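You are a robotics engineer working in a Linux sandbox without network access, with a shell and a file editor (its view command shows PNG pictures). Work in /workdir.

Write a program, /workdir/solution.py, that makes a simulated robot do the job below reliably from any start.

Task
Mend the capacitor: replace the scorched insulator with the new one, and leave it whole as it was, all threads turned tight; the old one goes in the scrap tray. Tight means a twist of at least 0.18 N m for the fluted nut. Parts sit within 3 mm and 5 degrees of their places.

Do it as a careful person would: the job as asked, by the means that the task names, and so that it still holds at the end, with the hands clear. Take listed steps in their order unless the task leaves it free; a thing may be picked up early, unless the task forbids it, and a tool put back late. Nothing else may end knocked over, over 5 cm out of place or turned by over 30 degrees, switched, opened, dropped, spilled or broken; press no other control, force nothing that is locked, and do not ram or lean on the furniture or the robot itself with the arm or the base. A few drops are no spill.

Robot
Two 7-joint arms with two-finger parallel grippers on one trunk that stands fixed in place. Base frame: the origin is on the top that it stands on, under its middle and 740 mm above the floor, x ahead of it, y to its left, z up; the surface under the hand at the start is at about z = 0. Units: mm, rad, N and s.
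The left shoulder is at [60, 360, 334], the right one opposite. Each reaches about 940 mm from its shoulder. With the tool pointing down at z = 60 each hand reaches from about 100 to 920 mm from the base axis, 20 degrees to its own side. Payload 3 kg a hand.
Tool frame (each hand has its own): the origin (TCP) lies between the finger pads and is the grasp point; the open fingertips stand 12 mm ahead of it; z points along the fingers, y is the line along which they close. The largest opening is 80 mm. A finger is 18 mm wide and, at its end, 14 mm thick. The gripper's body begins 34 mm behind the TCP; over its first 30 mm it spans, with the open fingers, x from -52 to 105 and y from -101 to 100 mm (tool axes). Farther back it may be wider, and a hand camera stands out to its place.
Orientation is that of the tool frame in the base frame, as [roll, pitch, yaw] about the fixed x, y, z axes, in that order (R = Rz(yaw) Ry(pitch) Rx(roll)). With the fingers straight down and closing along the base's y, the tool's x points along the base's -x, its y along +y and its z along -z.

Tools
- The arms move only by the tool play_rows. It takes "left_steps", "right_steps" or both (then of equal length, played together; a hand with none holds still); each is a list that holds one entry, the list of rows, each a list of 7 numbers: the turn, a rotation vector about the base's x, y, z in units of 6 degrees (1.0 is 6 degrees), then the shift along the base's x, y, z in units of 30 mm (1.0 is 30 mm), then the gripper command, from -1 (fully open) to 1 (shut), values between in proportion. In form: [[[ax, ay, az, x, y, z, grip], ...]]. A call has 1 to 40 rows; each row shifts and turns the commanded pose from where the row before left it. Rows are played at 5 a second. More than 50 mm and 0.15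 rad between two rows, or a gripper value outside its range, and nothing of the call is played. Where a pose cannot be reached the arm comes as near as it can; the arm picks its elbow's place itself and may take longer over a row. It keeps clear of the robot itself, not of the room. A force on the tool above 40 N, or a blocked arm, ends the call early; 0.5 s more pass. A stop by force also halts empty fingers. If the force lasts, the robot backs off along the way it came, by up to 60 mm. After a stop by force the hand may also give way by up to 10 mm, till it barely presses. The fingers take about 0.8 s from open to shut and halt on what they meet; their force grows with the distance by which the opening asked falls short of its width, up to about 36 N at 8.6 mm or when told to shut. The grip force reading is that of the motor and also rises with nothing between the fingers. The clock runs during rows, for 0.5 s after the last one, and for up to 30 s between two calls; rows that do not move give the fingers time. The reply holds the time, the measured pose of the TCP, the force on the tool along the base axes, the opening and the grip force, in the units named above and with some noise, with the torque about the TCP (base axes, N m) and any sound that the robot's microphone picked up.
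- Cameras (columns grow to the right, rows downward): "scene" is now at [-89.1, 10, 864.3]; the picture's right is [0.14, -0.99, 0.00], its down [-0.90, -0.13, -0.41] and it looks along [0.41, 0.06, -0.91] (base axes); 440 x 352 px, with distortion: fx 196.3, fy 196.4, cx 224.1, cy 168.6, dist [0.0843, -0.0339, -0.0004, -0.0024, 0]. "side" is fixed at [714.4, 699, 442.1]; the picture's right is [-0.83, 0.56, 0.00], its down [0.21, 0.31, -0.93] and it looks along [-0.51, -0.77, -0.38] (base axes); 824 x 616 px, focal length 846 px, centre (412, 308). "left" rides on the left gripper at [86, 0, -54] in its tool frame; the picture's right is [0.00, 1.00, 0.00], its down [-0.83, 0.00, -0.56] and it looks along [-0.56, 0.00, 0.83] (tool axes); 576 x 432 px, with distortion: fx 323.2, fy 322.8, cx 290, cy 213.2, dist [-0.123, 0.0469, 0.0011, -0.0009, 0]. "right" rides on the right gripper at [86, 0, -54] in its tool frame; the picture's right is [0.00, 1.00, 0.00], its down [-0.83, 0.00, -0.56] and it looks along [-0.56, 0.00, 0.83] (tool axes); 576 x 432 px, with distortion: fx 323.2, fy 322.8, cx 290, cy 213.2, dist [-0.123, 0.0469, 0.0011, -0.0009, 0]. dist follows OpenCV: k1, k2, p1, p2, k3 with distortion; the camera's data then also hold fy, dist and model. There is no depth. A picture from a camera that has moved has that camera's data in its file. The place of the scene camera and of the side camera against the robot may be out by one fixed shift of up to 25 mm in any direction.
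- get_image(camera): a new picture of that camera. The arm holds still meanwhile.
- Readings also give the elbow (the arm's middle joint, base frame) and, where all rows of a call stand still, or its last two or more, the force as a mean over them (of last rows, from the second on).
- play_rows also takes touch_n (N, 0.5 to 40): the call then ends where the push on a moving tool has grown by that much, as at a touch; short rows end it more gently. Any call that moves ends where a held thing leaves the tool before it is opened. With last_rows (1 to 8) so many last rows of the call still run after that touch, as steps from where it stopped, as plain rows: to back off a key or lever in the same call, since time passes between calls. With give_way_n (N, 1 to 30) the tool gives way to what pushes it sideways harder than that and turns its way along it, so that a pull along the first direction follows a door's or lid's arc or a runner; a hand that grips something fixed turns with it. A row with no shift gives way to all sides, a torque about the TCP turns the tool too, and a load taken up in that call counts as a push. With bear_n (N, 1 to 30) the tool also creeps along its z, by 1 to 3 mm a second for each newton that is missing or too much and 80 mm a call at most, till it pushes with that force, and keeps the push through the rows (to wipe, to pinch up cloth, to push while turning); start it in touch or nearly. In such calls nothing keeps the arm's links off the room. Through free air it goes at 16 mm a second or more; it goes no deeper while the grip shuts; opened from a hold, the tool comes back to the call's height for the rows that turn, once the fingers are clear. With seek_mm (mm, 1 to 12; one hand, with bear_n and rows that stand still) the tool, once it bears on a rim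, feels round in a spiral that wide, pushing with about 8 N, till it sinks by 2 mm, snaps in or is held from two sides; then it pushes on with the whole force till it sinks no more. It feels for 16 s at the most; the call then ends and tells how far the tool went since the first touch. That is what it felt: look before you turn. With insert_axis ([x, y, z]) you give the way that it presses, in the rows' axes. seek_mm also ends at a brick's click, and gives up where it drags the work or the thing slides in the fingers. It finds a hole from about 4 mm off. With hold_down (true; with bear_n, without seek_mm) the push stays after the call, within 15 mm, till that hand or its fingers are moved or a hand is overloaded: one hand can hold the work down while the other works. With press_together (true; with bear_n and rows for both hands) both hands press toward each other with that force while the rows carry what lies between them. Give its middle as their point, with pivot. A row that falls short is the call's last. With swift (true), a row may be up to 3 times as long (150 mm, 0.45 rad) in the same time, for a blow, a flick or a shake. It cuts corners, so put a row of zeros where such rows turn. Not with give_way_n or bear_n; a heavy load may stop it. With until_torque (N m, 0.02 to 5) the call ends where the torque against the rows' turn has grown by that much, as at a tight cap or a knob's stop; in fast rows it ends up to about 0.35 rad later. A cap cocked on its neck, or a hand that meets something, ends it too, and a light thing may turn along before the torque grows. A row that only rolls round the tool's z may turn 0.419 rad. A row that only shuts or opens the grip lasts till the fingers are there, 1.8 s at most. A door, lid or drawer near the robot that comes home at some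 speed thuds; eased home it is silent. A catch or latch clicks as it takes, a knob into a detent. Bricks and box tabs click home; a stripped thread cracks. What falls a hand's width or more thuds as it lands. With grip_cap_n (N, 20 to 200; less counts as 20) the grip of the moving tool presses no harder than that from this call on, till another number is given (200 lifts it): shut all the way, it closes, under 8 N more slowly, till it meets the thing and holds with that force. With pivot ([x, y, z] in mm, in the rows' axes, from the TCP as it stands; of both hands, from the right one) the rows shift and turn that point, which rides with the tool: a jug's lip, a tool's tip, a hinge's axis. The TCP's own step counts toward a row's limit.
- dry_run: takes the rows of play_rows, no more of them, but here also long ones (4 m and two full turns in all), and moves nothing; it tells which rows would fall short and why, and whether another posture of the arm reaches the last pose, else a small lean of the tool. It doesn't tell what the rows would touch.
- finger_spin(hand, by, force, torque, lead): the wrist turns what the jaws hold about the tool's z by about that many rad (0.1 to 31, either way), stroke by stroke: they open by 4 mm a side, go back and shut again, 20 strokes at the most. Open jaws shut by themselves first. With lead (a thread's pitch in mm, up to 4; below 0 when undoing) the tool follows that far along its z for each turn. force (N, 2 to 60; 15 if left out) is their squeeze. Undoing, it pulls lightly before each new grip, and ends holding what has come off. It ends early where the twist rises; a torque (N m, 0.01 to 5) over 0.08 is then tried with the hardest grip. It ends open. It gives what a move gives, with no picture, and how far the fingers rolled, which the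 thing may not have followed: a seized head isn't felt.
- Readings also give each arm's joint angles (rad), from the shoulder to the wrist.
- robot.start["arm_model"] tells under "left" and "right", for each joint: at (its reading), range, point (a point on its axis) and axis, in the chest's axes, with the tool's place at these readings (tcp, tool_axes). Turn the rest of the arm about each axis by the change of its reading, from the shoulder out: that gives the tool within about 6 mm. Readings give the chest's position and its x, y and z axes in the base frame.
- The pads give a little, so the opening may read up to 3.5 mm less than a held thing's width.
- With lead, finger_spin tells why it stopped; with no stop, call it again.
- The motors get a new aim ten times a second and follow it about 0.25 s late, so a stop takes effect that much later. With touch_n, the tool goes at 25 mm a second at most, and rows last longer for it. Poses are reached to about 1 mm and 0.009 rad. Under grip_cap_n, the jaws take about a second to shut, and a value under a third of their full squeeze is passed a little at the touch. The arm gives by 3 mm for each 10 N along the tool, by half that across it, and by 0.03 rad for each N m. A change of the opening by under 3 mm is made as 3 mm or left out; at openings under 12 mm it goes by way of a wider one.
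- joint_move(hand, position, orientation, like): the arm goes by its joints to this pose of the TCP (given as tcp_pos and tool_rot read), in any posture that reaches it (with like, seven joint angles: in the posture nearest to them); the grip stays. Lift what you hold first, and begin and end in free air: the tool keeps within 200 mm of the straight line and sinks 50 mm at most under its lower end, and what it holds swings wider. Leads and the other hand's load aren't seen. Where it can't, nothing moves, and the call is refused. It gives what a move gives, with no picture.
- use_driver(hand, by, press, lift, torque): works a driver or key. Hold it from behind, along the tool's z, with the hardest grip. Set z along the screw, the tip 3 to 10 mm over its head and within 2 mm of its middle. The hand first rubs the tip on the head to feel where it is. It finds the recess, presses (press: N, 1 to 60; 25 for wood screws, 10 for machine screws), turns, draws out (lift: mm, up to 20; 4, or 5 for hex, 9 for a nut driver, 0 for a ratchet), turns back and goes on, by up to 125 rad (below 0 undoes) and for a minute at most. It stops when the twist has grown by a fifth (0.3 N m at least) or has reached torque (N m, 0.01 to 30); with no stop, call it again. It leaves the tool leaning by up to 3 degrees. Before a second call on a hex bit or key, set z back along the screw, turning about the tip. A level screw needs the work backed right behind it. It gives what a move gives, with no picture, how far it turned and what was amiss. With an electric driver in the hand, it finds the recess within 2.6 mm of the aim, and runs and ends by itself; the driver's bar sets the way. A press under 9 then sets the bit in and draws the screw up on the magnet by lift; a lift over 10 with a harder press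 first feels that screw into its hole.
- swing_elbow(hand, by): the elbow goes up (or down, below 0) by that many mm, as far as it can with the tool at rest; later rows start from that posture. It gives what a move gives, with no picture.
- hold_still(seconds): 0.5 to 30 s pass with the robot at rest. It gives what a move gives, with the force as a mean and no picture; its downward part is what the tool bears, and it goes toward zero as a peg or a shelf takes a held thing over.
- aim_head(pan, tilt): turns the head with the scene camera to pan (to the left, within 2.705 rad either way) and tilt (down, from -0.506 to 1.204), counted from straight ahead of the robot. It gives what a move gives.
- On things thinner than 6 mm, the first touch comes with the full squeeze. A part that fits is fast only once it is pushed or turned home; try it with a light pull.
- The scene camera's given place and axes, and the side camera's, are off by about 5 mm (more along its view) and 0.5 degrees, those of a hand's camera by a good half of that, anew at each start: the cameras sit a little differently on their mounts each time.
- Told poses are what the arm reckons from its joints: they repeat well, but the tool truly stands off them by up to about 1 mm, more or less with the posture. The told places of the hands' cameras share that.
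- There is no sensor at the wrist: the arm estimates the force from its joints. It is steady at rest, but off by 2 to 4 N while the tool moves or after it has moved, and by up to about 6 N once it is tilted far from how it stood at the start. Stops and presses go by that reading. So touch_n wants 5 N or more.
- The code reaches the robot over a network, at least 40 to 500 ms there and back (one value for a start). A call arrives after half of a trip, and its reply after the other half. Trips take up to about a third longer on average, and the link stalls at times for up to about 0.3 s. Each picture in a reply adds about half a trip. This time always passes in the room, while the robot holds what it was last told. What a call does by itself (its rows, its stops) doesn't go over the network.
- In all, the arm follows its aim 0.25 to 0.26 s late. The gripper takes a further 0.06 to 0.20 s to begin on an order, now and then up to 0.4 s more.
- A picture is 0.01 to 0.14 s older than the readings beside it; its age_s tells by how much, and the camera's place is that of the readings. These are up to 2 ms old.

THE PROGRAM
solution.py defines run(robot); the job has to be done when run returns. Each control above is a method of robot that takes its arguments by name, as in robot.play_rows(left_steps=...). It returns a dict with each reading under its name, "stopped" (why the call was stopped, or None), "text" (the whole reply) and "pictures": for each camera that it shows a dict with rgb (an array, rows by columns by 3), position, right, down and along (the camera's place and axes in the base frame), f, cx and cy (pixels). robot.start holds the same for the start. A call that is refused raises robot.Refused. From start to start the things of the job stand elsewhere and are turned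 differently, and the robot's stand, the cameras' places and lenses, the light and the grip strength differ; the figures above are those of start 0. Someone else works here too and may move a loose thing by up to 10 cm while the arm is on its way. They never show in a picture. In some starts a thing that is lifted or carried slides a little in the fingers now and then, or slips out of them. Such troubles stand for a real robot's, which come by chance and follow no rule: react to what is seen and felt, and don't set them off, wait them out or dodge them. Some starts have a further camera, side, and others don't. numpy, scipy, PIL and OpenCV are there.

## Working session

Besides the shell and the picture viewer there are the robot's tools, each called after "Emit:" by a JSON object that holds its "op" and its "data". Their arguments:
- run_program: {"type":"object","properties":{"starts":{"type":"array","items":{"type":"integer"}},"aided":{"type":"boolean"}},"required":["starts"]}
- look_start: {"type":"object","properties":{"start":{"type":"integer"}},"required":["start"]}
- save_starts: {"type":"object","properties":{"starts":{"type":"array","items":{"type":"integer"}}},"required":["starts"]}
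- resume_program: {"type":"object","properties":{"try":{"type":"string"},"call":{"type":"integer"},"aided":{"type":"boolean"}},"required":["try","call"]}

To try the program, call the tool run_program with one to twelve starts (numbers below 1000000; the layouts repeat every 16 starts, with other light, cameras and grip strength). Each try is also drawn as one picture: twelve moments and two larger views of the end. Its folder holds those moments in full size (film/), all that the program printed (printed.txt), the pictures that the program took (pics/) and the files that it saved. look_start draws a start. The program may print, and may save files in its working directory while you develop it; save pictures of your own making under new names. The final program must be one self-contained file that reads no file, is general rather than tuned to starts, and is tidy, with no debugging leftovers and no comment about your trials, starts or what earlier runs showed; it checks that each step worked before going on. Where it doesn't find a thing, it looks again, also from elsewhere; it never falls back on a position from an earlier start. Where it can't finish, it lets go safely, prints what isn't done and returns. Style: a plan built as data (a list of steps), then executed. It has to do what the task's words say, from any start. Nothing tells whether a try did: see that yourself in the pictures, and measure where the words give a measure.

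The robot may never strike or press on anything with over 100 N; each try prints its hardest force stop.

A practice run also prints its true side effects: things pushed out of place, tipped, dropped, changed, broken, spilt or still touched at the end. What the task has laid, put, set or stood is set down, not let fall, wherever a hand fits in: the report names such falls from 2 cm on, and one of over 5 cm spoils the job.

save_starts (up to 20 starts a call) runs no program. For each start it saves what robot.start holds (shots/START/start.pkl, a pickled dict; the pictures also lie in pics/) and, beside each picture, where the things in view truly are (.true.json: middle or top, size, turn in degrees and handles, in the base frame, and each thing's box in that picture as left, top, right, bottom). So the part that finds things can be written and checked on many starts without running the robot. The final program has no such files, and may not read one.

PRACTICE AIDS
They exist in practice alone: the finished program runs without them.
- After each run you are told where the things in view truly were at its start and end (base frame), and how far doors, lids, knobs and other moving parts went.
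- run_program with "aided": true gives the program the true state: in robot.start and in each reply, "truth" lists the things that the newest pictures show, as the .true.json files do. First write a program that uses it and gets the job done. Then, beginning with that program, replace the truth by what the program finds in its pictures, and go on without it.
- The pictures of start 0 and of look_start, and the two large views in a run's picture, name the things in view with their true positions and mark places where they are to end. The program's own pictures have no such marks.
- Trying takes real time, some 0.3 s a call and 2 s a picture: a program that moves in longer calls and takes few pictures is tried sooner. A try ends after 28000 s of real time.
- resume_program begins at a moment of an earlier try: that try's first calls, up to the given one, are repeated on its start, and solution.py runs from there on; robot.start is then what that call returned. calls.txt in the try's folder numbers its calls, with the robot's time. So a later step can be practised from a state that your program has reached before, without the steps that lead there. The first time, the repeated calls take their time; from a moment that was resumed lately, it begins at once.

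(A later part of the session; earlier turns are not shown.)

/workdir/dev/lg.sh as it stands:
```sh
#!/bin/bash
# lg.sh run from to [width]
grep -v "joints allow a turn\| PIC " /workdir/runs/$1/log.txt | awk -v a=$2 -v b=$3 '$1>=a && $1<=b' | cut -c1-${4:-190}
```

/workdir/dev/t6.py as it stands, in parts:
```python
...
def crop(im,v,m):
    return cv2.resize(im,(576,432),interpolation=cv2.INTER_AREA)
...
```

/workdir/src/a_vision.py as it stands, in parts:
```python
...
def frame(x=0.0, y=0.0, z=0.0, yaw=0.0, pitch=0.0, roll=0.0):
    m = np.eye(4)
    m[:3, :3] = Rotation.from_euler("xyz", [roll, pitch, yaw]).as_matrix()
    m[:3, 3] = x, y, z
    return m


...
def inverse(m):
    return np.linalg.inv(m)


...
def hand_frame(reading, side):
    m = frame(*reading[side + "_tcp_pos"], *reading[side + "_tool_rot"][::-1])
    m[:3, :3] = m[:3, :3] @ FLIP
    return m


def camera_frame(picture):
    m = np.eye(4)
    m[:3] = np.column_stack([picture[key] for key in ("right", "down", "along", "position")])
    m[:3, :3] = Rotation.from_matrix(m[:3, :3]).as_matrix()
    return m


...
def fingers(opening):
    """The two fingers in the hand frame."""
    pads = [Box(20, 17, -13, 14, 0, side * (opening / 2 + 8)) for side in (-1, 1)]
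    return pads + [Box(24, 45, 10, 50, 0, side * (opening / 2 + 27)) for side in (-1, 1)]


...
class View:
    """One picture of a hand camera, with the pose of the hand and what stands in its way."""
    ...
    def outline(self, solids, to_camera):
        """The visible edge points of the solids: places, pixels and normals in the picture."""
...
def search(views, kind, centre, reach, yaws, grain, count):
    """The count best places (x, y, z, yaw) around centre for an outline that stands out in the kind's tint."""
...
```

```bash
cd /workdir && bash dev/lg.sh 015_start0 290 420 175 | grep -v "travel(" | head -120
```

```text
 290  562.0   feel(39.70) -> False at [203.6 -71.9 39.4 1.747] F [0.1, 0.7, 1.9]
 291  563.6   feel(33.70,pace=2) -> False at [203.7 -71.8 33.5 1.747] F [0.2, 0.0, 2.1]
 292  565.6  lift_off(new insulator)
 292  565.6   take_up(new insulator) -> None hold [0.3 0.0 -11.3 -3.142 0.000 0.000] w 53.2 f 35.8
 293  567.9   feel(58.70,pace=4,force=12) -> False at [203.2 -71.5 58.7 1.755] F [0.2, 0.0, -1.1]
 294  567.9  check_hold(view) -> True 0.83[2.0 -0.6 -11.6 -3.139 -0.003 0.001] hold [2.0 -0.6 -11.6 -3.139 -0.003 0.001] TRUE d=[0.4 0.6] dz=1 dyaw=1 tilt=0
 294  567.9 lower_onto_studs(new insulator)
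 294  567.9  sight_past_load(capacitor,150)
 298  572.2   recognise(capacitor,(view)) -> True 0.93[302.7 158.2 0.4 2.073] 0.46[279.4 86.8 0.5 3.610] TRUE d=[0.7 0.2] dz=0 dyaw=1 tilt=0
 301  575.3  check_hold(view) -> True 0.88[2.0 -0.6 -11.6 -3.139 -0.002 0.002] hold [2.0 -0.6 -11.6 -3.139 -0.002 0.002] TRUE d=[0.3 1.6] dz=-0 dyaw=1 tilt=0
 302  577.2  settle([303.1 156.2 111.0 2.070]) -> None e [0.2 -0.1 -0.1 -0.001] trim [0.0 0.0 0.0 0.000]
 303  578.3  settle([303.1 156.2 111.0 2.070]) -> None e [0.2 -0.1 0.1 -0.001] trim [0.0 0.0 0.0 0.000]
 304  581.4  feel(95.98,pace=1.50,force=6.50) -> False at [303.4 156.4 95.8 2.069] F [0.3, -1.0, 1.3]
 305  584.5  feel(65.98,pace=3) -> False at [303.6 156.1 66.2 2.069] F [0.5, -1.6, 1.5]
 306  586.5  feel(55.98,pace=1.50,force=8) -> True at [303.5 156.6 62.7 2.069] F [0.1, -1.9, 2.4]
 306  586.5  -> 2.72 
 309  589.6 recognise(capacitor,(view)) -> True 0.74[303.7 156.9 0.5 2.073] 0.34[328.6 112.8 -0.5 2.096] TRUE d=[ 1.7 -1.1] dz=0 dyaw=1 tilt=0
 309  589.6 in_place(new insulator,view) -> True 0.96[304.5 157.3 48.3 2.075] seat [303.7 156.9 48.5 2.073]TRUE d=[ 0.7 -1.1] dz=-0 dyaw=1 tilt=0
 309  589.6 ===== put on terminal plate real 957 cpu 42
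 309  589.6 fetch(terminal plate)
 309  589.6  use(right)
 309  589.6  approach(terminal plate)
 314  598.1   recognise(terminal plate,(view)) -> True 0.93[512.4 -224.5 0.1 0.791] TRUE d=[ 1.4 -0.5] dz=0 dyaw=0 tilt=0
 316  607.4   feel(52.70) -> False at [512.2 -225.2 54.2 0.791] F [-0.5, -0.5, 1.3]
 317  607.4   recognise(terminal plate,(view)) -> True 0.93[512.3 -224.9 0.5 0.791] TRUE d=[ 1.3 -0.9] dz=1 dyaw=0 tilt=0
 319  611.1   settle([512.3 -224.9 52.7 0.791]) -> None e [-0.1 -0.1 -0.5 -0.000] trim [0.1 0.1 -1.8 0.000]
 320  613.4   feel(18.70) -> False at [512.4 -225.1 18.2 0.789] F [0.0, -0.2, 0.4]
 321  615.1   feel(12.70,pace=2) -> False at [512.3 -224.7 12.2 0.791] F [0.5, -0.2, 0.7]
 322  617.0  lift_off(terminal plate)
 322  617.0   take_up(terminal plate) -> None hold [-0.2 0.0 -11.6 0.000 0.000 0.000] w 39.2 f 36.4
 323  619.3   feel(37.70,pace=4,force=12) -> False at [512.6 -225.0 37.2 0.789] F [0.9, 1.1, -1.8]
 324  619.3  check_hold(view) -> True 0.95[0.7 -0.6 -12.0 0.009 -0.000 0.004] hold [0.7 -0.6 -12.0 0.009 -0.000 0.004] TRUE d=[1.6 0.1] dz=0 dyaw=1 tilt=0
 324  619.3 lower_onto_studs(terminal plate)
 324  619.3  sight_past_load(capacitor,150)
 328  627.5   recognise(capacitor,(view)) -> True 0.78[304.1 156.8 -1.0 2.076] 0.22[413.9 172.6 0.0 1.454] TRUE d=[ 2.1 -1.2] dz=-1 dyaw=1 tilt=0
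 331  631.2  check_hold(view) -> True 0.96[0.8 -0.7 -12.3 0.007 -0.000 0.002] hold [0.8 -0.7 -12.3 0.007 -0.000 0.002] TRUE d=[-0.1  1.7] dz=-1 dyaw=-0 tilt=0
 334  635.3  settle([303.9 155.8 110.3 2.069]) -> None e [0.1 -0.3 0.2 0.001] trim [0.1 0.2 -0.8 -0.001]
 335  636.3  settle([303.9 155.8 110.3 2.069]) -> None e [0.1 -0.3 0.1 0.001] trim [0.1 0.2 -0.8 -0.001]
 336  638.8  feel(95.30,pace=1.50,force=6.50) -> True at [304.3 156.0 103.9 2.070] F [1.4, 0.4, 2.8]
 337  640.1  feel(107.30,pace=2,force=12) -> False at [303.7 155.6 107.3 2.070] F [1.6, 0.5, 0.1]
 338  640.1  check_hold(view,height_known=False) -> True 0.93[0.9 -0.7 -12.3 0.008 -0.001 0.000] hold [0.9 -0.7 -12.3 0.008 -0.001 0.000] TRUE d=[-0.1  1.7] dz=-0 dyaw=0 tilt=
 339  641.9  settle([303.9 155.7 106.3 2.068]) -> None e [-0.1 0.1 -0.4 0.002] trim [0.1 0.2 0.0 -0.001]
 340  643.8  feel(95.32,pace=1.50,force=6.50) -> True at [304.0 156.1 103.9 2.070] F [0.7, 1.8, 1.2]
 341  645.1  feel(107.32,pace=2,force=12) -> False at [303.9 155.7 106.9 2.070] F [0.8, 0.5, -0.8]
 342  645.1  check_hold(view,height_known=False) -> True 0.93[0.9 -0.7 -12.3 0.008 -0.001 0.000] hold [0.9 -0.7 -12.3 0.008 -0.001 0.000] TRUE d=[0.1 1.8] dz=-0 dyaw=0 tilt=0
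 345  648.9  settle([303.4 156.7 106.3 2.068]) -> None e [0.2 0.1 0.2 0.002] trim [0.5 0.7 0.2 -0.002]
 346  650.9  feel(95.32,pace=1.50,force=6.50) -> True at [303.8 157.5 103.5 2.070] F [-0.7, 0.9, 0.5]
 347  652.2  feel(107.32,pace=2,force=12) -> False at [303.8 157.1 107.1 2.070] F [-0.2, -0.3, -1.8]
 348  652.2  check_hold(view,height_known=False) -> True 0.96[0.8 -0.7 -12.2 0.008 0.001 0.001] hold [0.8 -0.7 -12.2 0.008 0.001 0.001] TRUE d=[0.  1.1] dz=-0 dyaw=0 tilt=0
 351  656.1  settle([304.4 154.8 106.2 2.068]) -> None e [-0.3 -0.8 0.2 0.001] trim [0.4 -0.0 -0.2 -0.004]
 352  657.9  feel(95.23,pace=1.50,force=6.50) -> True at [304.9 155.0 103.7 2.070] F [0.7, -1.1, 0.7]
 353  659.2  feel(107.23,pace=2,force=12) -> False at [304.8 154.7 107.1 2.070] F [0.6, -0.5, -0.7]
 354  659.2  check_hold(view,height_known=False) -> True 0.94[0.8 -0.7 -12.2 0.007 0.001 0.001] hold [0.8 -0.7 -12.2 0.007 0.001 0.001] TRUE d=[0.  1.7] dz=-0 dyaw=0 tilt=0
 357  663.0  settle([302.8 155.8 106.2 2.068]) -> None e [0.3 -0.4 0.3 0.001] trim [-0.1 -0.1 0.2 -0.005]
 358  665.0  feel(95.25,pace=1.50,force=6.50) -> True at [302.9 156.1 103.8 2.070] F [0.2, -0.4, 0.6]
 359  666.3  feel(107.25,pace=2,force=12) -> False at [302.8 154.9 107.1 2.070] F [0.1, 0.0, -0.9]
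 360  666.3  check_hold(view,height_known=False) -> True 0.92[0.6 -0.6 -12.1 0.005 0.008 0.004] hold [0.6 -0.6 -12.1 0.005 0.008 0.004] TRUE d=[0.1 0.7] dz=0 dyaw=-0 tilt=0
 363  670.0  settle([305.0 156.0 106.1 2.071]) -> None e [-0.4 0.4 0.1 -0.001] trim [0.4 0.1 0.4 -0.003]
 364  671.9  feel(95.10,pace=1.50,force=6.50) -> True at [305.2 155.6 103.6 2.070] F [-1.5, -2.2, 4.3]
 365  673.2  feel(107.10,pace=2,force=12) -> False at [305.1 155.5 106.9 2.070] F [0.3, -0.3, -0.6]
 366  673.2  check_hold(view,height_known=False) -> True 0.92[0.8 -0.7 -12.2 0.007 0.001 0.002] hold [0.8 -0.7 -12.2 0.007 0.001 0.002] TRUE d=[-0.7  1.5] dz=-0 dyaw=0 tilt=0
 369  677.1  settle([303.3 154.9 106.2 2.068]) -> None e [-0.8 0.6 0.5 0.001] trim [-0.4 0.9 0.0 -0.005]
 370  679.0  feel(95.22,pace=1.50,force=6.50) -> True at [302.9 156.0 103.9 2.070] F [0.0, -0.6, 0.2]
 371  680.3  feel(107.22,pace=2,force=12) -> False at [303.0 154.9 106.7 2.070] F [0.3, 0.0, -1.2]
 372  680.3  check_hold(view,height_known=False) -> True 0.89[0.6 -0.6 -12.1 0.005 0.007 0.004] hold [0.6 -0.6 -12.1 0.005 0.007 0.004] TRUE d=[ 0.3 -0.3] dz=-0 dyaw=-0 tilt=0
 375  684.2  settle([304.4 157.0 106.1 2.071]) -> None e [-0.3 -0.8 0.4 -0.002] trim [0.3 -0.5 0.7 -0.003]
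 376  686.1  feel(95.08,pace=1.50,force=6.50) -> True at [304.5 156.8 103.8 2.070] F [0.3, -0.4, 0.2]
 377  687.4  feel(107.08,pace=2,force=12) -> False at [304.5 155.4 106.7 2.070] F [1.1, -0.3, -1.8]
 378  687.4  check_hold(view,height_known=False) -> True 0.93[0.8 -0.7 -12.3 0.008 0.001 0.001] hold [0.8 -0.7 -12.3 0.008 0.001 0.001] TRUE d=[-0.3  1.4] dz=0 dyaw=0 tilt=0
 378  687.4  SETBACK the terminal plate did not find the studs
 378  687.4 recover()
 379  689.1 fetch(terminal plate)
 380  689.1  check_hold(view) -> True 0.97[0.8 -0.7 -12.3 0.006 -0.000 0.001] hold [0.8 -0.7 -12.3 0.006 -0.000 0.001] TRUE d=[0.5 1.9] dz=0 dyaw=-0 tilt=0
 380  689.1 lower_onto_studs(terminal plate)
 380  689.1  sight_past_load(capacitor,150)
 384  693.1   recognise(capacitor,(view)) -> True 0.82[304.0 156.8 -0.3 2.076] 0.24[365.4 180.0 0.0 2.076] TRUE d=[ 2.  -1.2] dz=-0 dyaw=1 tilt=0
 387  696.3  check_hold(view) -> True 0.96[0.8 -0.7 -12.3 0.006 0.001 0.001] hold [0.8 -0.7 -12.3 0.006 0.001 0.001] TRUE d=[-0.7  0.7] dz=0 dyaw=-0 tilt=0
 390  700.4  settle([303.8 155.8 111.0 2.070]) -> None e [-0.5 0.3 -0.4 -0.000] trim [-0.2 0.4 0.4 0.000]
 393  703.6  settle([303.8 155.8 111.0 2.070]) -> None e [0.5 0.4 -0.4 -0.000] trim [0.4 0.9 0.2 0.000]
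 394  706.2  feel(96.03,pace=1.50,force=6.50) -> True at [304.5 156.7 104.0 2.070] F [-1.6, 0.1, 1.4]
 395  707.6  feel(108.03,pace=2,force=12) -> False at [304.2 156.4 107.5 2.070] F [-0.9, 0.4, 0.4]
 396  707.6  check_hold(view,height_known=False) -> True 0.95[0.8 -0.7 -12.2 0.008 0.001 0.001] hold [0.8 -0.7 -12.2 0.008 0.001 0.001] TRUE d=[0.4 1.4] dz=0 dyaw=0 tilt=0
 399  711.5  settle([303.8 155.8 107.0 2.068]) -> None e [-0.4 -0.8 0.1 0.001] trim [-0.3 -0.1 0.4 -0.001]
 400  713.5  feel(95.99,pace=1.50,force=6.50) -> True at [303.7 155.8 103.9 2.070] F [-0.6, 0.3, 1.7]
 401  715.0  feel(107.99,pace=2,force=12) -> False at [303.5 155.3 108.4 2.070] F [0.5, -0.9, 0.0]
 402  715.0  check_hold(view,height_known=False) -> True 0.93[0.8 -0.7 -12.3 0.008 0.000 0.001] hold [0.8 -0.7 -12.3 0.008 0.000 0.001] TRUE d=[-0.3  1.3] dz=0 dyaw=0 tilt=0
 405  719.0  settle([303.3 156.8 107.0 2.068]) -> None e [0.0 -0.3 -0.5 0.001] trim [-0.2 0.1 -0.3 -0.003]
 406  721.0  feel(96.02,pace=1.50,force=6.50) -> True at [303.6 157.1 103.8 2.070] F [-0.2, -1.3, 1.8]
 407  722.5  feel(108.02,pace=2,force=12) -> False at [303.2 156.4 107.6 2.070] F [-0.5, -2.2, -0.2]
 408  722.5  check_hold(view,height_known=False) -> True 0.92[0.8 -0.7 -12.3 0.008 -0.001 0.001] hold [0.8 -0.7 -12.3 0.008 -0.001 0.001] TRUE d=[-0.6  1.5] dz=0 dyaw=0 tilt=0
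 411  726.3  settle([304.3 154.8 107.1 2.068]) -> None e [0.5 0.7 0.1 0.001] trim [0.0 0.9 0.3 -0.004]
 412  728.2  feel(96.09,pace=1.50,force=6.50) -> True at [304.8 155.6 103.8 2.070] F [-0.9, -1.8, 1.3]
 413  729.7  feel(108.09,pace=2,force=12) -> False at [304.6 155.2 108.0 2.070] F [-0.4, -1.3, -1.3]
 414  729.7  check_hold(view,height_known=False) -> True 0.93[0.8 -0.7 -12.3 0.007 -0.001 0.001] hold [0.8 -0.7 -12.3 0.007 -0.001 0.001] TRUE d=[-0.2  1.3] dz=-0 dyaw=-0 tilt
 417  733.6  settle([302.7 155.8 107.1 2.069]) -> None e [-0.6 -0.3 -0.2 -0.008] trim [-0.6 0.6 0.2 -0.005]
 418  735.6  feel(96.08,pace=1.50,force=6.50) -> True at [302.5 156.6 103.8 2.061] F [-0.4, -0.9, 2.0]
 419  737.1  feel(108.08,pace=2,force=12) -> False at [302.2 156.0 107.9 2.061] F [-0.6, -0.6, 0.7]
 420  737.1  check_hold(view,height_known=False) -> True 0.95[0.6 -0.6 -12.1 0.005 0.003 0.003] hold [0.6 -0.6 -12.1 0.005 0.003 0.003] TRUE d=[0.4 0.9] dz=-0 dyaw=0 tilt=0
```

```bash
cd /workdir && bash dev/lg.sh 015_start0 420 720 150 | grep -E "recognise|force=6.50|SETBACK|in_place|=====|->  ?[0-9]|take_up" | sed 's/feel(\([0-9.]*\),pace=1.50,force=6.50)/f/' | awk '{$2=""; print}' | cut -c1-130
```

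```text
424  f -> True at [305.2 155.7 103.9 2.070] F [-1.8, -0.4, 1.3]
429  f -> True at [303.3 155.2 103.8 2.070] F [-1.1, -1.0, 1.5]
435  f -> True at [304.7 157.4 103.8 2.070] F [-1.2, 0.1, 1.9]
437  SETBACK the terminal plate did not find the studs
443  recognise(capacitor,(view)) -> True 0.82[304.1 156.7 -0.1 2.076] 0.23[365.4 179.7 0.1 2.075] TRUE d=[ 2.1 -1.3] dz=-0 dyaw=1 
453  f -> True at [303.7 156.3 103.9 2.070] F [0.2, -0.8, 0.6]
459  f -> True at [303.4 156.6 103.8 2.070] F [-0.2, 1.5, 1.5]
465  f -> True at [303.7 157.0 104.0 2.070] F [0.1, 0.9, 1.2]
471  f -> True at [304.1 155.5 103.8 2.070] F [0.6, 1.0, 1.5]
475  f -> True at [302.8 155.9 103.8 2.070] F [0.0, -0.7, 2.4]
481  f -> True at [304.8 155.5 103.8 2.070] F [0.1, 0.4, 1.9]
485  f -> True at [303.9 154.5 103.8 2.070] F [-0.9, 0.1, 3.7]
491  f -> True at [304.1 156.5 103.7 2.070] F [-1.1, -0.1, 1.7]
493  SETBACK the terminal plate did not find the studs
499  recognise(capacitor,(view)) -> True 0.83[304.2 156.6 -0.1 2.076] 0.30[360.9 187.8 -0.1 2.076] TRUE d=[ 2.2 -1.4] dz=-0 dyaw=1
509  f -> True at [304.0 156.4 105.4 2.070] F [-0.3, -1.1, 3.6]
515  f -> True at [304.4 155.5 105.5 2.070] F [0.4, 0.1, 0.6]
521  f -> True at [304.1 156.8 105.4 2.070] F [0.8, 0.1, 0.8]
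527  f -> True at [305.3 155.9 105.3 2.070] F [0.4, -0.6, -0.1]
533  f -> True at [303.3 156.8 105.3 2.070] F [-1.0, 0.4, -1.2]
539  f -> True at [305.5 155.4 105.0 2.070] F [0.7, -0.5, -1.1]
545  f -> True at [304.2 155.5 105.2 2.070] F [-0.2, 1.2, 1.6]
551  f -> True at [305.3 157.4 105.2 2.070] F [0.6, 1.6, 0.7]
553  SETBACK the terminal plate did not find the studs
559  recognise(capacitor,(view)) -> True 0.82[304.2 156.8 -0.2 2.076] 0.29[373.3 166.1 0.6 2.075] TRUE d=[ 2.2 -1.2] dz=-0 dyaw=1 
569  f -> True at [303.6 155.9 105.3 2.070] F [0.1, -0.1, 0.4]
573  f -> True at [304.2 156.3 105.3 2.070] F [1.4, 0.4, -0.4]
579  f -> True at [304.2 156.9 105.1 2.070] F [1.8, -0.6, 0.3]
585  f -> True at [304.7 155.6 104.8 2.070] F [-0.5, -0.3, -0.9]
589  f -> True at [303.2 156.3 105.0 2.070] F [-0.1, -1.6, -0.4]
595  f -> True at [305.3 156.2 104.8 2.070] F [0.0, -0.6, 0.6]
601  f -> True at [304.3 155.2 104.6 2.070] F [-0.5, 0.9, -0.2]
607  f -> True at [305.0 157.2 104.6 2.070] F [-0.1, 0.5, 0.6]
609  SETBACK the terminal plate did not find the studs
615  recognise(capacitor,(view)) -> True 0.83[304.2 156.8 -0.2 2.076] 0.26[372.5 167.2 0.2 2.075] TRUE d=[ 2.2 -1.2] dz=-0 dyaw=1 
625  f -> True at [303.6 155.7 104.9 2.070] F [1.0, 0.8, 0.4]
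631  f -> True at [304.3 155.6 104.8 2.070] F [-0.3, 0.4, 0.6]
637  f -> True at [303.0 156.8 104.7 2.070] F [-0.5, 1.0, 0.4]
643  f -> True at [304.5 155.7 104.4 2.070] F [-1.6, -1.4, 3.5]
649  f -> False at [301.3 157.1 97.3 2.072] F [-1.1, 2.3, 1.0]
651  -> 0.14
655  recognise(capacitor,(view)) -> True 0.71[303.5 157.0 0.3 2.074] 0.55[301.5 159.9 -3.0 2.077] TRUE d=[ 1.5 -1. ] dz=0 dyaw=1 t
655  in_place(terminal plate,view) -> True 0.92[303.0 156.9 52.6 2.079] seat [303.5 157.0 53.3 2.074]TRUE d=[ 1.5 -0. ] dz=0 dyaw=
655  ===== put on clamp bridge real 1476 cpu 50
659  recognise(clamp bridge,(view)) -> True 0.98[105.4 172.6 -0.2 1.183] 0.31[91.3 137.8 -0.6 1.184] TRUE d=[ 1.4 -0.4] dz=-0 dyaw
662  recognise(clamp bridge,(view)) -> True 0.95[105.4 172.3 0.3 1.181] 0.67[104.5 170.1 1.9 1.183] TRUE d=[ 1.4 -0.7] dz=0 dyaw=1
668  take_up(clamp bridge) -> None hold [0.1 0.0 -12.8 0.000 0.000 0.000] w 27.6 f 35.9
674  recognise(capacitor,(view)) -> True 0.69[302.9 157.9 -0.1 2.077] 0.26[238.1 143.8 0.1 2.042] TRUE d=[ 0.9 -0.1] dz=-0 dyaw=1 
684  f -> True at [302.9 156.6 104.6 2.076] F [0.3, -0.3, 1.3]
690  f -> False at [302.4 157.3 96.8 2.067] F [-2.9, 2.4, 0.7]
696  recognise(capacitor,(view)) -> True 0.73[303.5 157.3 0.1 2.074] 0.31[343.0 86.0 -0.7 2.074] TRUE d=[ 1.5 -0.7] dz=0 dyaw=1 ti
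696  in_place(clamp bridge,view) -> True 0.84[303.7 157.1 59.1 2.074] seat [303.5 157.3 59.1 2.074]TRUE d=[0.5 0.3] dz=0 dyaw=1 ti
696  ===== put on first nut real 1551 cpu 53
700  recognise(first nut,(view)) -> True 0.82[144.2 110.5 4.0 1.965] 0.74[143.1 112.5 0.2 1.965] TRUE d=[ 2.2 -2.5] dz=4 dyaw=0 ti
703  recognise(first nut,(view)) -> True 0.76[144.4 110.1 3.2 1.965] 0.71[143.1 112.4 0.5 1.965] TRUE d=[ 2.4 -2.9] dz=3 dyaw=0 ti
709  take_up(first nut) -> None hold [0.1 0.0 -11.5 -0.099 0.000 0.000] w 24.8 f 36.0
716  f -> True at [166.4 84.0 14.5 2.065] F [-0.4, -1.4, 1.1]
```

```bash
cd /workdir && bash dev/lg.sh 015_start0 690 1215 170 | grep -E "recognise|force=6.50|force=8|SETBACK|in_place|=====|->  ?[0-9]|take_up|measure_lift|FINGER|stroke_range" | sed 's/feel(\([0-9.]*\),pace=1.50,force=6.50)/f/' | awk '{$2=""; print}' | cut -c1-150
```

```text
690  f -> False at [302.4 157.3 96.8 2.067] F [-2.9, 2.4, 0.7]
692  feel(68.03,pace=1.50,force=8) -> True at [302.4 157.3 71.9 2.065] F [2.3, 1.0, 1.5]
696  recognise(capacitor,(view)) -> True 0.73[303.5 157.3 0.1 2.074] 0.31[343.0 86.0 -0.7 2.074] TRUE d=[ 1.5 -0.7] dz=0 dyaw=1 tilt=0
696  in_place(clamp bridge,view) -> True 0.84[303.7 157.1 59.1 2.074] seat [303.5 157.3 59.1 2.074]TRUE d=[0.5 0.3] dz=0 dyaw=1 tilt=0
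696  ===== put on first nut real 1551 cpu 53
700  recognise(first nut,(view)) -> True 0.82[144.2 110.5 4.0 1.965] 0.74[143.1 112.5 0.2 1.965] TRUE d=[ 2.2 -2.5] dz=4 dyaw=0 tilt=0
703  recognise(first nut,(view)) -> True 0.76[144.4 110.1 3.2 1.965] 0.71[143.1 112.4 0.5 1.965] TRUE d=[ 2.4 -2.9] dz=3 dyaw=0 tilt=0
709  take_up(first nut) -> None hold [0.1 0.0 -11.5 -0.099 0.000 0.000] w 24.8 f 36.0
716  f -> True at [166.4 84.0 14.5 2.065] F [-0.4, -1.4, 1.1]
724  recognise(first nut,(view)) -> True 0.84[167.2 85.5 4.0 1.965] 0.71[166.1 87.5 0.2 1.965] TRUE d=[ 2.2 -2.5] dz=4 dyaw=0 tilt=0
727  recognise(first nut,(view)) -> True 0.81[167.3 84.7 3.5 1.965] 0.71[166.0 87.2 0.6 1.965] TRUE d=[ 2.3 -3.3] dz=3 dyaw=0 tilt=0
733  take_up(first nut) -> None hold [-0.6 0.0 -11.7 -0.099 0.000 0.000] w 24.8 f 35.5
739  recognise(capacitor,(view)) -> True 0.71[303.4 157.2 -0.4 2.074] 0.39[333.1 103.4 -2.4 2.086] TRUE d=[ 1.4 -0.8] dz=-0 dyaw=1 tilt=0
742  recognise(capacitor,(view)) -> True 0.72[302.8 157.5 -0.6 2.076] 0.31[327.0 113.1 -2.9 2.080] TRUE d=[ 0.8 -0.5] dz=-1 dyaw=1 tilt=0
749  f -> False at [327.5 110.6 98.0 2.179] F [-0.7, 4.7, 2.7]
751  feel(85.68,pace=1.50,force=8) -> True at [327.5 110.6 91.5 2.179] F [0.0, 2.0, 1.6]
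751  -> 8.81
752  ===== screw tight first nut real 1625 cpu 55
757  recognise(capacitor,(view)) -> True 0.80[303.6 156.6 0.7 2.070] 0.33[347.1 75.7 -0.8 2.075] TRUE d=[ 1.6 -1.4] dz=1 dyaw=1 tilt=0
760  recognise(capacitor,(view)) -> True 0.70[303.1 157.4 -0.8 2.075] 0.34[326.6 113.9 -1.0 2.064] TRUE d=[ 1.1 -0.6] dz=-1 dyaw=1 tilt=0
767  stroke_range(first nut) -> (-0.63,3.77)
768  measure_lift(first nut) -> None 0.50[327.2 113.6 77.3 2.075] 0.27[327.2 113.6 74.1 2.075] lift 8.00 TRUE d=[ 1.2 -0.4] dz=0 dyaw=0 tilt=0
784  measure_lift(first nut) -> None 0.53[327.2 113.6 74.4 2.075] 0.24[327.2 113.6 70.5 2.075] lift 6.19 TRUE d=[ 1.2 -0.4] dz=-1 dyaw=0 tilt=0
799  measure_lift(first nut) -> None 0.57[327.2 113.6 72.7 2.075] 0.33[327.2 113.6 76.2 2.075] lift 4.47 TRUE d=[1.2 0.6] dz=-0 dyaw=0 tilt=0
812  measure_lift(first nut) -> None 0.54[327.2 113.6 70.7 2.075] 0.27[327.2 113.6 75.4 2.075] lift 2.43 TRUE d=[1.2 0.6] dz=-0 dyaw=0 tilt=0
825  measure_lift(first nut) -> None 0.53[327.2 113.6 69.2 2.075] 0.32[327.2 113.6 75.9 2.075] lift 0.98 TRUE d=[1.2 0.6] dz=0 dyaw=0 tilt=0
830  SETBACK the first nut is not to be seen between the fingers
835  recognise(capacitor,(view)) -> True 0.70[302.6 156.5 -0.4 2.056] 0.37[327.2 113.6 74.4 2.075] TRUE d=[ 1.6 -0.5] dz=-0 dyaw=-0 tilt=0
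838  recognise(capacitor,(view)) -> True 0.64[302.8 156.3 0.1 2.056] 0.37[269.2 138.0 -1.8 2.055] TRUE d=[ 1.8 -0.7] dz=0 dyaw=-0 tilt=0
845  stroke_range(first nut) -> (-0.64,3.76)
846  measure_lift(first nut) -> None 0.62[326.1 112.1 69.1 2.056] 0.39[326.1 112.1 71.5 2.056] lift 0.00 TRUE d=[ 1.1 -0.9] dz=0 dyaw=0 tilt=0
848  FINGER_SPIN {'hand': 'right', 'by': 2.0, 'force': 30, 'torque': 0.3, 'lead': 1.25} ['fingers rolled: 0.227', 'strokes: 2', 'stopped: the twist at
849  measure_lift(first nut) -> None 0.61[326.1 112.1 69.3 2.056] 0.26[326.1 112.1 76.8 2.056] lift 0.24 TRUE d=[ 1.1 -0.9] dz=0 dyaw=0 tilt=0
849  ===== put on second nut real 1985 cpu 58
856  recognise(second nut,(view)) -> True 0.85[359.7 329.6 3.6 1.964] 0.79[358.0 328.8 0.1 1.964] TRUE d=[2.7 0.6] dz=4 dyaw=0 tilt=0
859  recognise(second nut,(view)) -> True 0.83[358.0 328.8 -0.0 1.964] 0.70[360.2 329.7 2.6 1.964] TRUE d=[ 1. -0.2] dz=-0 dyaw=0 tilt=0
865  take_up(second nut) -> None hold [0.1 0.0 -14.9 -1.597 0.000 0.000] w 24.4 f 36.0
871  recognise(capacitor,(view)) -> True 0.75[302.5 156.6 -0.6 2.066] 0.22[283.9 74.5 -2.8 0.571] TRUE d=[ 1.5 -0.4] dz=-1 dyaw=0 tilt=0
874  recognise(capacitor,(view)) -> True 0.67[302.9 157.2 -0.1 2.064] 0.22[336.1 175.0 0.5 2.070] TRUE d=[1.9 0.2] dz=-0 dyaw=0 tilt=0
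878  f -> True at [281.8 202.8 105.8 3.663] F [-0.6, 1.1, 0.4]
884  f -> True at [281.2 201.8 105.7 3.663] F [0.7, 1.2, 1.9]
888  f -> True at [279.2 201.2 104.8 3.663] F [0.3, 0.6, 0.5]
894  f -> True at [280.5 201.9 105.8 3.663] F [0.4, -0.9, 1.3]
900  f -> True at [281.9 200.4 105.8 3.663] F [0.0, -0.6, 2.5]
906  f -> True at [282.0 202.7 105.8 3.663] F [-0.4, 0.8, 2.1]
910  f -> True at [282.2 201.3 105.8 3.663] F [-0.1, 1.1, 1.5]
916  f -> True at [281.1 201.9 105.8 3.663] F [-0.4, 0.5, -0.2]
918  SETBACK the second nut did not find the studs
924  recognise(capacitor,(view)) -> True 0.74[302.3 156.6 -0.7 2.065] 0.20[211.9 49.9 0.1 2.669] TRUE d=[ 1.3 -0.4] dz=-1 dyaw=0 tilt=0
927  recognise(capacitor,(view)) -> True 0.68[302.8 157.3 -0.2 2.063] 0.22[336.1 175.5 0.3 2.076] TRUE d=[1.8 0.3] dz=-0 dyaw=0 tilt=0
930  f -> True at [281.4 202.3 105.6 3.663] F [-0.2, 1.0, 0.6]
936  f -> True at [281.1 201.4 105.8 3.663] F [0.4, -0.3, 0.5]
942  f -> True at [281.2 201.6 105.8 3.663] F [-0.6, -0.3, 0.6]
948  f -> True at [281.8 203.0 105.7 3.663] F [-0.4, -0.8, -0.6]
952  f -> True at [281.3 201.4 105.7 3.663] F [0.6, 0.3, -0.2]
958  f -> True at [281.2 202.5 105.8 3.663] F [0.3, -0.6, 1.0]
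964  f -> True at [282.2 201.6 105.7 3.663] F [-0.8, -0.3, 1.4]
968  f -> True at [280.1 202.5 105.7 3.663] F [-0.5, -0.9, 1.1]
970  SETBACK the second nut did not find the studs
976  recognise(capacitor,(view)) -> True 0.75[302.4 156.5 -0.7 2.065] 0.21[212.2 49.8 -0.7 2.662] TRUE d=[ 1.4 -0.5] dz=-1 dyaw=0 tilt=0
979  recognise(capacitor,(view)) -> True 0.69[302.8 157.0 -0.3 2.063] 0.25[336.0 175.6 -1.4 2.067] TRUE d=[ 1.8 -0. ] dz=-0 dyaw=0 tilt=0
982  f -> True at [281.0 201.6 108.4 3.663] F [0.5, 0.0, 2.1]
988  f -> True at [282.0 201.7 108.3 3.663] F [-0.2, 0.3, 2.7]
994  f -> True at [281.0 201.4 108.4 3.663] F [0.6, -0.2, 0.6]
1000  f -> True at [282.2 201.9 109.9 3.663] F [-0.2, 0.2, 0.9]
1006  f -> True at [280.9 200.3 110.0 3.663] F [-0.5, -0.8, 0.5]
1012  f -> True at [281.1 203.1 109.9 3.663] F [0.1, -0.4, 1.5]
1017  f -> True at [281.9 201.3 109.9 3.663] F [-0.3, -0.4, 2.1]
1023  f -> True at [279.4 201.9 109.6 3.663] F [-0.1, 0.6, 3.3]
1025  SETBACK the second nut did not find the studs
1031  recognise(capacitor,(view)) -> True 0.75[302.3 156.5 -0.7 2.065] 0.29[281.1 75.8 -1.0 0.556] TRUE d=[ 0.3 -0.5] dz=-1 dyaw=0 tilt=0
1034  recognise(capacitor,(view)) -> True 0.69[302.8 157.3 -0.2 2.062] 0.29[337.8 176.0 0.1 2.063] TRUE d=[0.8 0.3] dz=-0 dyaw=0 tilt=0
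1041  f -> True at [281.6 201.7 109.9 3.663] F [0.1, 0.6, 1.1]
1047  f -> True at [280.9 201.9 110.0 3.663] F [0.4, 0.2, -0.3]
1052  f -> True at [280.1 201.4 109.8 3.663] F [-1.0, -0.3, -0.3]
1058  f -> True at [282.6 202.7 109.9 3.663] F [0.9, -1.3, 0.2]
1064  f -> True at [281.2 200.8 110.0 3.663] F [1.1, -0.5, 0.2]
1070  f -> True at [281.2 202.8 109.9 3.663] F [0.4, -0.5, 1.5]
1076  f -> True at [282.0 201.6 109.9 3.663] F [0.2, 0.2, 2.2]
1082  f -> True at [280.2 203.4 109.7 3.663] F [0.8, -0.9, 1.7]
1084  SETBACK the second nut did not find the studs
1090  recognise(capacitor,(view)) -> True 0.73[302.3 156.7 -0.7 2.064] 0.26[281.5 76.4 -0.8 0.554] TRUE d=[ 0.3 -0.3] dz=-1 dyaw=0 tilt=0
1093  recognise(capacitor,(view)) -> True 0.65[302.9 157.0 -0.0 2.062] 0.28[337.7 175.8 0.1 2.060] TRUE d=[0.9 0. ] dz=-0 dyaw=0 tilt=0
1100  f -> True at [281.6 202.3 112.6 3.663] F [0.3, -0.6, 2.3]
1104  f -> True at [281.2 202.0 112.7 3.663] F [0.6, 0.4, 1.4]
1110  f -> False at [279.0 200.7 105.4 3.664] F [-2.1, 2.8, 2.0]
1112  feel(92.69,pace=1.50,force=8) -> True at [278.7 201.2 97.6 3.664] F [-4.8, -1.9, 2.6]
1112  -> 7.91
1113  ===== screw tight second nut real 2423 cpu 65
1118  recognise(capacitor,(view)) -> True 0.72[302.9 157.2 0.0 2.064] 0.24[344.7 180.4 -2.2 2.068] TRUE d=[0.9 0.2] dz=0 dyaw=0 tilt=0
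1121  recognise(capacitor,(view)) -> True 0.66[302.8 157.2 0.1 2.062] 0.25[338.4 176.2 0.5 2.076] TRUE d=[0.8 0.2] dz=0 dyaw=0 tilt=0
1128  stroke_range(second nut) -> (-0.49,3.91)
1129  measure_lift(second nut) -> None 0.70[279.2 201.2 76.9 2.062] 0.22[279.2 201.2 71.0 2.062] lift 7.85 TRUE d=[1.2 0.2] dz=1 dyaw=0 tilt=0
1145  measure_lift(second nut) -> None 0.51[279.2 201.2 75.0 2.062] 0.20[279.2 201.2 68.9 2.062] lift 5.90 TRUE d=[1.2 0.2] dz=-0 dyaw=0 tilt=0
1159  measure_lift(second nut) -> None 0.51[279.2 201.2 73.4 2.062] 0.22[279.2 201.2 70.6 2.062] lift 4.33 TRUE d=[1.2 0.2] dz=0 dyaw=0 tilt=0
1172  measure_lift(second nut) -> None 0.40[279.2 201.2 71.3 2.062] 0.24[279.2 201.2 76.8 2.062] lift 2.26 TRUE d=[1.2 0.2] dz=0 dyaw=0 tilt=0
1185  measure_lift(second nut) -> None 0.48[279.2 201.2 69.5 2.062] 0.29[279.2 201.2 76.5 2.062] lift 0.48 TRUE d=[1.2 0.2] dz=1 dyaw=0 tilt=0
1187  FINGER_SPIN {'hand': 'right', 'by': 2.0, 'force': 30, 'torque': 0.3, 'lead': 1.25} ['fingers rolled: 2.007', 'strokes: 2'] [279.5, 199.7, 81.5] 
1188  measure_lift(second nut) -> None 0.55[279.2 201.2 68.8 2.062] 0.36[279.2 201.2 76.3 2.062] lift 0.00 TRUE d=[1.2 0.2] dz=0 dyaw=0 tilt=0
1190  FINGER_SPIN {'hand': 'right', 'by': 2.0, 'force': 30, 'torque': 0.3, 'lead': 1.25} ['fingers rolled: 0.035', 'strokes: 2', 'stopped: the twist a
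1191  measure_lift(second nut) -> None 0.60[279.2 201.2 69.4 2.062] 0.22[279.2 201.2 72.1 2.062] lift 0.38 TRUE d=[1.2 0.2] dz=0 dyaw=0 tilt=0
1191  ===== put back capacitor real 2668 cpu 66
1191  ===== inspect capacitor real 2668 cpu 66
1196  recognise(capacitor,(view)) -> True 0.69[303.3 155.9 0.3 2.063] 0.26[331.4 102.8 -0.6 2.067] TRUE d=[ 1.3 -1.1] dz=0 dyaw=0 tilt=0
1196  in_place(new insulator,view) -> True 0.96[304.3 155.4 48.2 2.064] seat [303.3 155.9 48.3 2.063]TRUE d=[ 0.3 -1.1] dz=1 dyaw=0 tilt=0
1196  in_place(terminal plate,view) -> False 0.78[302.2 157.5 50.9 2.064] seat [303.3 155.9 53.3 2.063]TRUE d=[ 1.3 -1.1] dz=0 dyaw=0 tilt=0
1196  in_place(clamp bridge,view) -> True 0.84[302.6 157.4 58.9 2.053] seat [303.3 155.9 59.3 2.063]TRUE d=[ 1.3 -2.1] dz=0 dyaw=1 tilt=0
1196  in_place(first nut,view) -> True 0.64[327.3 112.3 69.6 2.063] seat [326.9 111.9 69.3 2.063]TRUE d=[ 1.9 -1.1] dz=0 dyaw=0 tilt=0
1196  in_place(second nut,view) -> True 0.63[279.0 199.8 69.7 2.063] seat [279.7 200.0 69.3 2.063]TRUE d=[ 1.7 -1. ] dz=0 dyaw=0 tilt=0
1199  recognise(capacitor,(view)) -> True 0.69[303.5 156.0 0.3 2.064] 0.33[345.8 76.1 -1.3 2.071] TRUE d=[ 1.5 -1. ] dz=0 dyaw=0 tilt=0
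1199  in_place(new insulator,view) -> True 0.94[304.4 155.6 48.3 2.064] seat [303.5 156.0 48.3 2.064]TRUE d=[ 0.5 -1. ] dz=1 dyaw=0 tilt=0
1199  in_place(terminal plate,view) -> False 0.73[302.3 157.5 51.0 2.063] seat [303.5 156.0 53.3 2.064]TRUE d=[ 1.5 -1. ] dz=0 dyaw=0 tilt=0
1199  in_place(clamp bridge,view) -> True 0.80[302.7 157.5 59.2 2.053] seat [303.5 156.0 59.3 2.064]TRUE d=[ 1.5 -2. ] dz=0 dyaw=1 tilt=0
1199  in_place(first nut,view) -> True 0.64[327.3 112.5 69.6 2.064] seat [327.2 111.9 69.3 2.064]TRUE d=[ 2.2 -1.1] dz=0 dyaw=0 tilt=0
1199  in_place(second nut,view) -> True 0.64[279.1 199.9 69.9 2.064] seat [279.9 200.0 69.3 2.064]TRUE d=[ 1.9 -1. ] dz=0 dyaw=0 tilt=0
1202  recognise(capacitor,(view)) -> True 0.69[303.6 156.0 0.3 2.064] 0.32[346.0 76.1 -1.2 2.074] TRUE d=[ 1.6 -1. ] dz=0 dyaw=0 tilt=0
1202  in_place(new insulator,view) -> True 0.94[304.4 155.6 48.3 2.064] seat [303.6 156.0 48.3 2.064]TRUE d=[ 0.6 -1. ] dz=1 dyaw=0 tilt=0
1202  in_place(terminal plate,view) -> False 0.76[302.5 157.2 50.9 2.064] seat [303.6 156.0 53.3 2.064]TRUE d=[ 1.6 -1. ] dz=0 dyaw=0 tilt=0
1202  in_place(clamp bridge,view) -> True 0.77[302.7 157.5 59.2 2.052] seat [303.6 156.0 59.3 2.064]TRUE d=[ 1.6 -2. ] dz=0 dyaw=1 tilt=0
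1202  in_place(first nut,view) -> True 0.64[327.3 112.4 69.5 2.064] seat [327.2 112.0 69.3 2.064]TRUE d=[ 2.2 -1. ] dz=0 dyaw=0 tilt=0
1202  in_place(second nut,view) -> True 0.65[279.2 199.8 69.8 2.064] seat [279.9 200.0 69.3 2.064]TRUE d=[ 1.9 -1. ] dz=0 dyaw=0 tilt=0
1205  recognise(capacitor,(view)) -> True 0.69[303.5 156.0 0.4 2.062] 0.32[332.5 101.4 -3.7 2.070] TRUE d=[ 1.5 -1. ] dz=0 dyaw=0 tilt=0
1205  in_place(new insulator,view) -> True 0.94[304.4 155.6 48.3 2.064] seat [303.5 156.0 48.4 2.062]TRUE d=[ 0.5 -1. ] dz=1 dyaw=0 tilt=0
1205  in_place(terminal plate,view) -> False 0.77[302.5 157.2 51.0 2.063] seat [303.5 156.0 53.4 2.062]TRUE d=[ 1.5 -1. ] dz=0 dyaw=0 tilt=0
1205  in_place(clamp bridge,view) -> True 0.79[302.7 157.5 59.2 2.052] seat [303.5 156.0 59.4 2.062]TRUE d=[ 1.5 -2. ] dz=0 dyaw=1 tilt=0
1205  in_place(first nut,view) -> True 0.64[327.4 112.4 69.7 2.062] seat [327.1 111.9 69.4 2.062]TRUE d=[ 2.1 -1.1] dz=0 dyaw=0 tilt=0
1205  in_place(second nut,view) -> True 0.67[279.2 199.8 69.8 2.062] seat [279.9 200.1 69.4 2.062]TRUE d=[ 1.9 -0.9] dz=0 dyaw=0 tilt=0
1208  recognise(capacitor,(view)) -> True 0.68[303.5 156.0 0.4 2.063] 0.33[335.8 96.4 -1.3 2.081] TRUE d=[ 1.5 -1. ] dz=0 dyaw=0 tilt=0
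1208  in_place(new insulator,view) -> True 0.94[304.3 155.6 48.3 2.064] seat [303.5 156.0 48.4 2.063]TRUE d=[ 0.5 -1. ] dz=1 dyaw=0 tilt=0
1208  in_place(terminal plate,view) -> False 0.76[302.4 157.2 51.0 2.063] seat [303.5 156.0 53.4 2.063]TRUE d=[ 1.5 -1. ] dz=0 dyaw=0 tilt=0
1208  in_place(clamp bridge,view) -> True 0.79[302.6 157.5 59.1 2.052] seat [303.5 156.0 59.4 2.063]TRUE d=[ 1.5 -2. ] dz=0 dyaw=1 tilt=0
1208  in_place(first nut,view) -> True 0.61[327.3 112.4 69.7 2.063] seat [327.1 111.9 69.4 2.063]TRUE d=[ 2.1 -1.1] dz=0 dyaw=0 tilt=0
1208  in_place(second nut,view) -> True 0.65[279.1 199.8 69.8 2.063] seat [279.8 200.0 69.4 2.063]TRUE d=[ 1.8 -1. ] dz=0 dyaw=0 tilt=0
1211  recognise(capacitor,(view)) -> True 0.68[303.5 156.0 0.4 2.062] 0.31[345.9 76.0 -1.4 2.072] TRUE d=[ 1.5 -1. ] dz=0 dyaw=0 tilt=0
1211  in_place(new insulator,view) -> True 0.96[304.4 155.6 48.3 2.064] seat [303.5 156.0 48.4 2.062]TRUE d=[ 0.5 -1. ] dz=1 dyaw=0 tilt=0
1211  in_place(terminal plate,view) -> False 0.76[302.5 157.2 51.0 2.063] seat [303.5 156.0 53.4 2.062]TRUE d=[ 1.5 -1. ] dz=0 dyaw=0 tilt=0
1211  in_place(clamp bridge,view) -> True 0.79[302.8 157.5 59.2 2.052] seat [303.5 156.0 59.4 2.062]TRUE d=[ 1.5 -2. ] dz=0 dyaw=1 tilt=0
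1211  in_place(first nut,view) -> True 0.65[327.4 112.4 69.7 2.062] seat [327.1 111.9 69.4 2.062]TRUE d=[ 2.1 -1.1] dz=0 dyaw=0 tilt=0
1211  in_place(second nut,view) -> True 0.65[279.2 199.8 69.8 2.062] seat [279.9 200.1 69.4 2.062]TRUE d=[ 1.9 -0.9] dz=0 dyaw=0 tilt=0
```

```bash
cd /workdir && sed -n 1,12p runs/015_start0/calls.txt | cut -c1-150; wc -l runs/015_start0/calls.txt; grep -n "^33[0-9]" runs/015_start0/calls.txt | cut -c1-120; bash dev/lg.sh 015_start0 871 892 200 | grep -E "check_hold|settle|travel" ; bash dev/lg.sh 015_start0 500 1112 200 | grep -E "check_hold" | awk '{print $1, $(NF-11),$(NF-10),$(NF-9),$(NF-8),$(NF-7),$(NF-6),$(NF-5),$(NF-4)}' | awk 'NR%4==1' | head -40
```

```text
1 1.3 s play_rows
2 2.4 s play_rows
3 3.8 s play_rows
4 11.2 s play_rows
5 13.9 s joint_move
6 14.3 s dry_run
7 18.4 s play_rows
8 18.8 s get_image
9 19.4 s dry_run
10 21.7 s play_rows
11 22.1 s get_image
12 22.8 s dry_run
1211 runs/015_start0/calls.txt
330:330 631.6 s get_image
331:331 633.0 s play_rows
332:332 634.1 s play_rows
333:333 635.3 s play_rows
334:334 636.3 s play_rows
335:335 638.8 s play_rows
336:336 640.1 s play_rows
337:337 640.6 s get_image
338:338 641.9 s play_rows
339:339 643.8 s play_rows
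 873 1372.2  travel([281.5 201.5 121.3 3.663]) -> None at [282.0 202.2 121.6 3.663] q [1.09, 0.46, 0.1, 2.02, -0.08, 0.66, -2.42]
 874 1372.2  check_hold(view,height_known=True) -> True 0.89[1.7 -0.7 -14.1 -1.597 0.003 0.003] hold [2.9 -0.7 -14.9 -1.597 0.003 0.006] TRUE d=[-1.8 -0.7] dz=-0 dyaw=0 tilt=0
 874 1372.2  check_hold(view) -> True  hold [2.9 -0.7 -14.9 -1.597 0.003 0.006] TRUE d=[-1.8 -0.7] dz=-0 dyaw=0 tilt=0
 876 1375.6  settle([282.1 202.1 113.7 3.663]) -> None e [0.2 -0.0 -0.1 -0.000] trim [-0.7 0.2 -0.8 0.000]
 877 1376.7  settle([282.1 202.1 113.7 3.663]) -> None e [0.2 -0.0 -0.1 -0.000] trim [-0.7 0.2 -0.8 0.000]
 880 1381.0  check_hold(view,height_known=True) -> True 0.89[1.6 -0.7 -13.9 -1.597 0.003 0.005] hold [1.6 -0.7 -13.9 -1.597 0.003 0.005] TRUE d=[-0.7 -0.4] dz=1 dyaw=0 tilt=0
 883 1384.9  settle([281.0 201.5 108.8 3.663]) -> None e [-0.1 -0.4 0.0 -0.000] trim [-0.5 -0.5 -0.3 0.000]
 886 1388.4  check_hold(view,height_known=True) -> True 0.88[1.4 -0.7 -13.8 -1.597 0.003 0.004] hold [1.4 -0.7 -13.8 -1.597 0.003 0.004] TRUE d=[-1.  -0.3] dz=1 dyaw=0 tilt=0
 887 1390.0  settle([279.9 200.8 108.7 3.663]) -> None e [-0.1 0.1 0.4 -0.000] trim [-0.5 -0.5 0.0 0.000]
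 890 1393.5  check_hold(view,height_known=True) -> True 0.84[0.1 -0.7 -13.0 -1.597 0.002 0.000] hold [0.1 -0.7 -13.0 -1.597 0.002 0.000] TRUE d=[0.3 0.7] dz=2 dyaw=0 tilt=0
502 [0.7 -0.7 -14.0 0.005 0.000 0.002] TRUE d=[-0.
529 [0.7 -0.7 -13.8 0.006 0.001 0.002] TRUE d=[0.1
553 [0.7 -0.7 -13.7 0.007 0.001 0.002] TRUE d=[0.5
575 [0.7 -0.7 -13.6 0.007 0.000 0.001] TRUE d=[0.1
597 -0.7 -13.4 0.006 0.001 0.002] TRUE d=[0.5 1.
618 -0.7 -13.4 0.006 -0.000 0.002] TRUE d=[0.3 1.
645 [0.7 -0.7 -13.1 0.007 -0.000 0.001] TRUE d=[0.6
711 [4.1 -0.7 -13.9 -0.099 0.004 0.001] TRUE d=[0.4
867 0.003] hold [2.9 -0.6 -14.9 -1.597 0.003 0.003]
880 [1.6 -0.7 -13.9 -1.597 0.003 0.005] TRUE d=[-0.7
902 -0.7 -13.9 -1.597 0.002 0.004] TRUE d=[-0.6 -0.
920 [1.7 -0.6 -13.9 -1.597 0.003 0.007] TRUE d=[-1.2
932 [1.5 -0.7 -13.8 -1.597 0.002 0.008] TRUE d=[-1.3
954 [1.7 -0.7 -13.9 -1.597 0.002 0.010] TRUE d=[-1.7
972 [1.7 -0.7 -13.9 -1.597 0.002 0.010] TRUE d=[-1.5
990 [1.9 -0.7 -16.6 -1.597 0.001 0.010] TRUE d=[-1.1
1014 [1.8 -0.7 -18.2 -1.597 0.002 0.012] TRUE d=[-2.
1027 [1.4 -0.7 -17.9 -1.597 0.001 0.010] TRUE d=[-1.7
1049 -0.7 -18.2 -1.597 0.002 0.012] TRUE d=[-1.4 0.
1072 [1.8 -0.7 -18.1 -1.597 0.002 0.018] TRUE d=[-1.6
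1086 [1.6 -0.7 -17.9 -1.597 0.001 0.021] TRUE d=[-1.4
```

```bash
cd /workdir && cat > dev/off.py <<'EOF'
"""Offline helpers: load a run's calls and the current sources."""
import pickle, cv2, numpy as np, glob, sys
for _f in sorted(glob.glob('/workdir/src/[a-z]_*.py')): exec(compile(open(_f).read(), _f, 'exec'))
def load(run, n=10**9):
    out=[]
    with open('/workdir/runs/%s/calls.pkl'%run,'rb') as f:
        try:
            while len(out)<=n: out.append(pickle.load(f))
        except EOFError: pass
    return out
def pic(calls,n):
    name,k,r=calls[n]; c=k['camera']; p=r['pictures'][c]
    return dict(p,rgb=cv2.imdecode(p['rgb'],1))
def told(calls,side='right'):
    s=calls[0]; return inverse(hand_frame(s,side))@camera_frame(s['pictures'][side])
def mkview(calls,n,corr):
    name,k,r=calls[n]; side=k['camera']; t=told(calls,side)
    v=View(pic(calls,n),t,frame(*corr)@t,[(np.eye(4),fingers(r[side+'_width']))]); v.rgb=pic(calls,n)['rgb']; v.r=r
    return v
def draw(v,items,scale=3,crop=None):
    im=cv2.resize(v.rgb[...,::-1],None,fx=scale,fy=scale,interpolation=cv2.INTER_CUBIC).copy()
    for solids,tocam,col in items:
        _,px,_=v.outline(solids,tocam)
        for p in px: cv2.circle(im,tuple(np.int32(np.round((p+0.5)*scale-0.5))),1,col,-1)
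    if crop: im=im[crop[1]*scale:crop[3]*scale,crop[0]*scale:crop[2]*scale]
    return im
EOF
grep -n "calibrate" -A40 runs/015_start0/log.txt | grep -E "\->  ?None 0" | head -3
cat > /tmp/o1.py <<'EOF'
exec(open('/workdir/dev/off.py').read())
calls=load('015_start0',900)
import re
l=[x for x in open('/workdir/runs/015_start0/log.txt') if re.search(r'^\s*\d+\s+[\d.]+\s+-> None 0\.',x)][0]; print(l)
EOF
python3 /tmp/o1.py
```

```text
47-  32   60.3  -> None 0.83[303.0 157.9 -0.0 -1.064 -4.891 0.074 7.147 0.006 0.002 0.000] [-4.9 0.1 7.1 0.000 0.002 0.006]TRUE d=[ 1.  -0.1] dz=-0 dyaw=0 tilt=0
  32   60.3  -> None 0.83[303.0 157.9 -0.0 -1.064 -4.891 0.074 7.147 0.006 0.002 0.000] [-4.9 0.1 7.1 0.000 0.002 0.006]TRUE d=[ 1.  -0.1] dz=-0 dyaw=0 tilt=0
```

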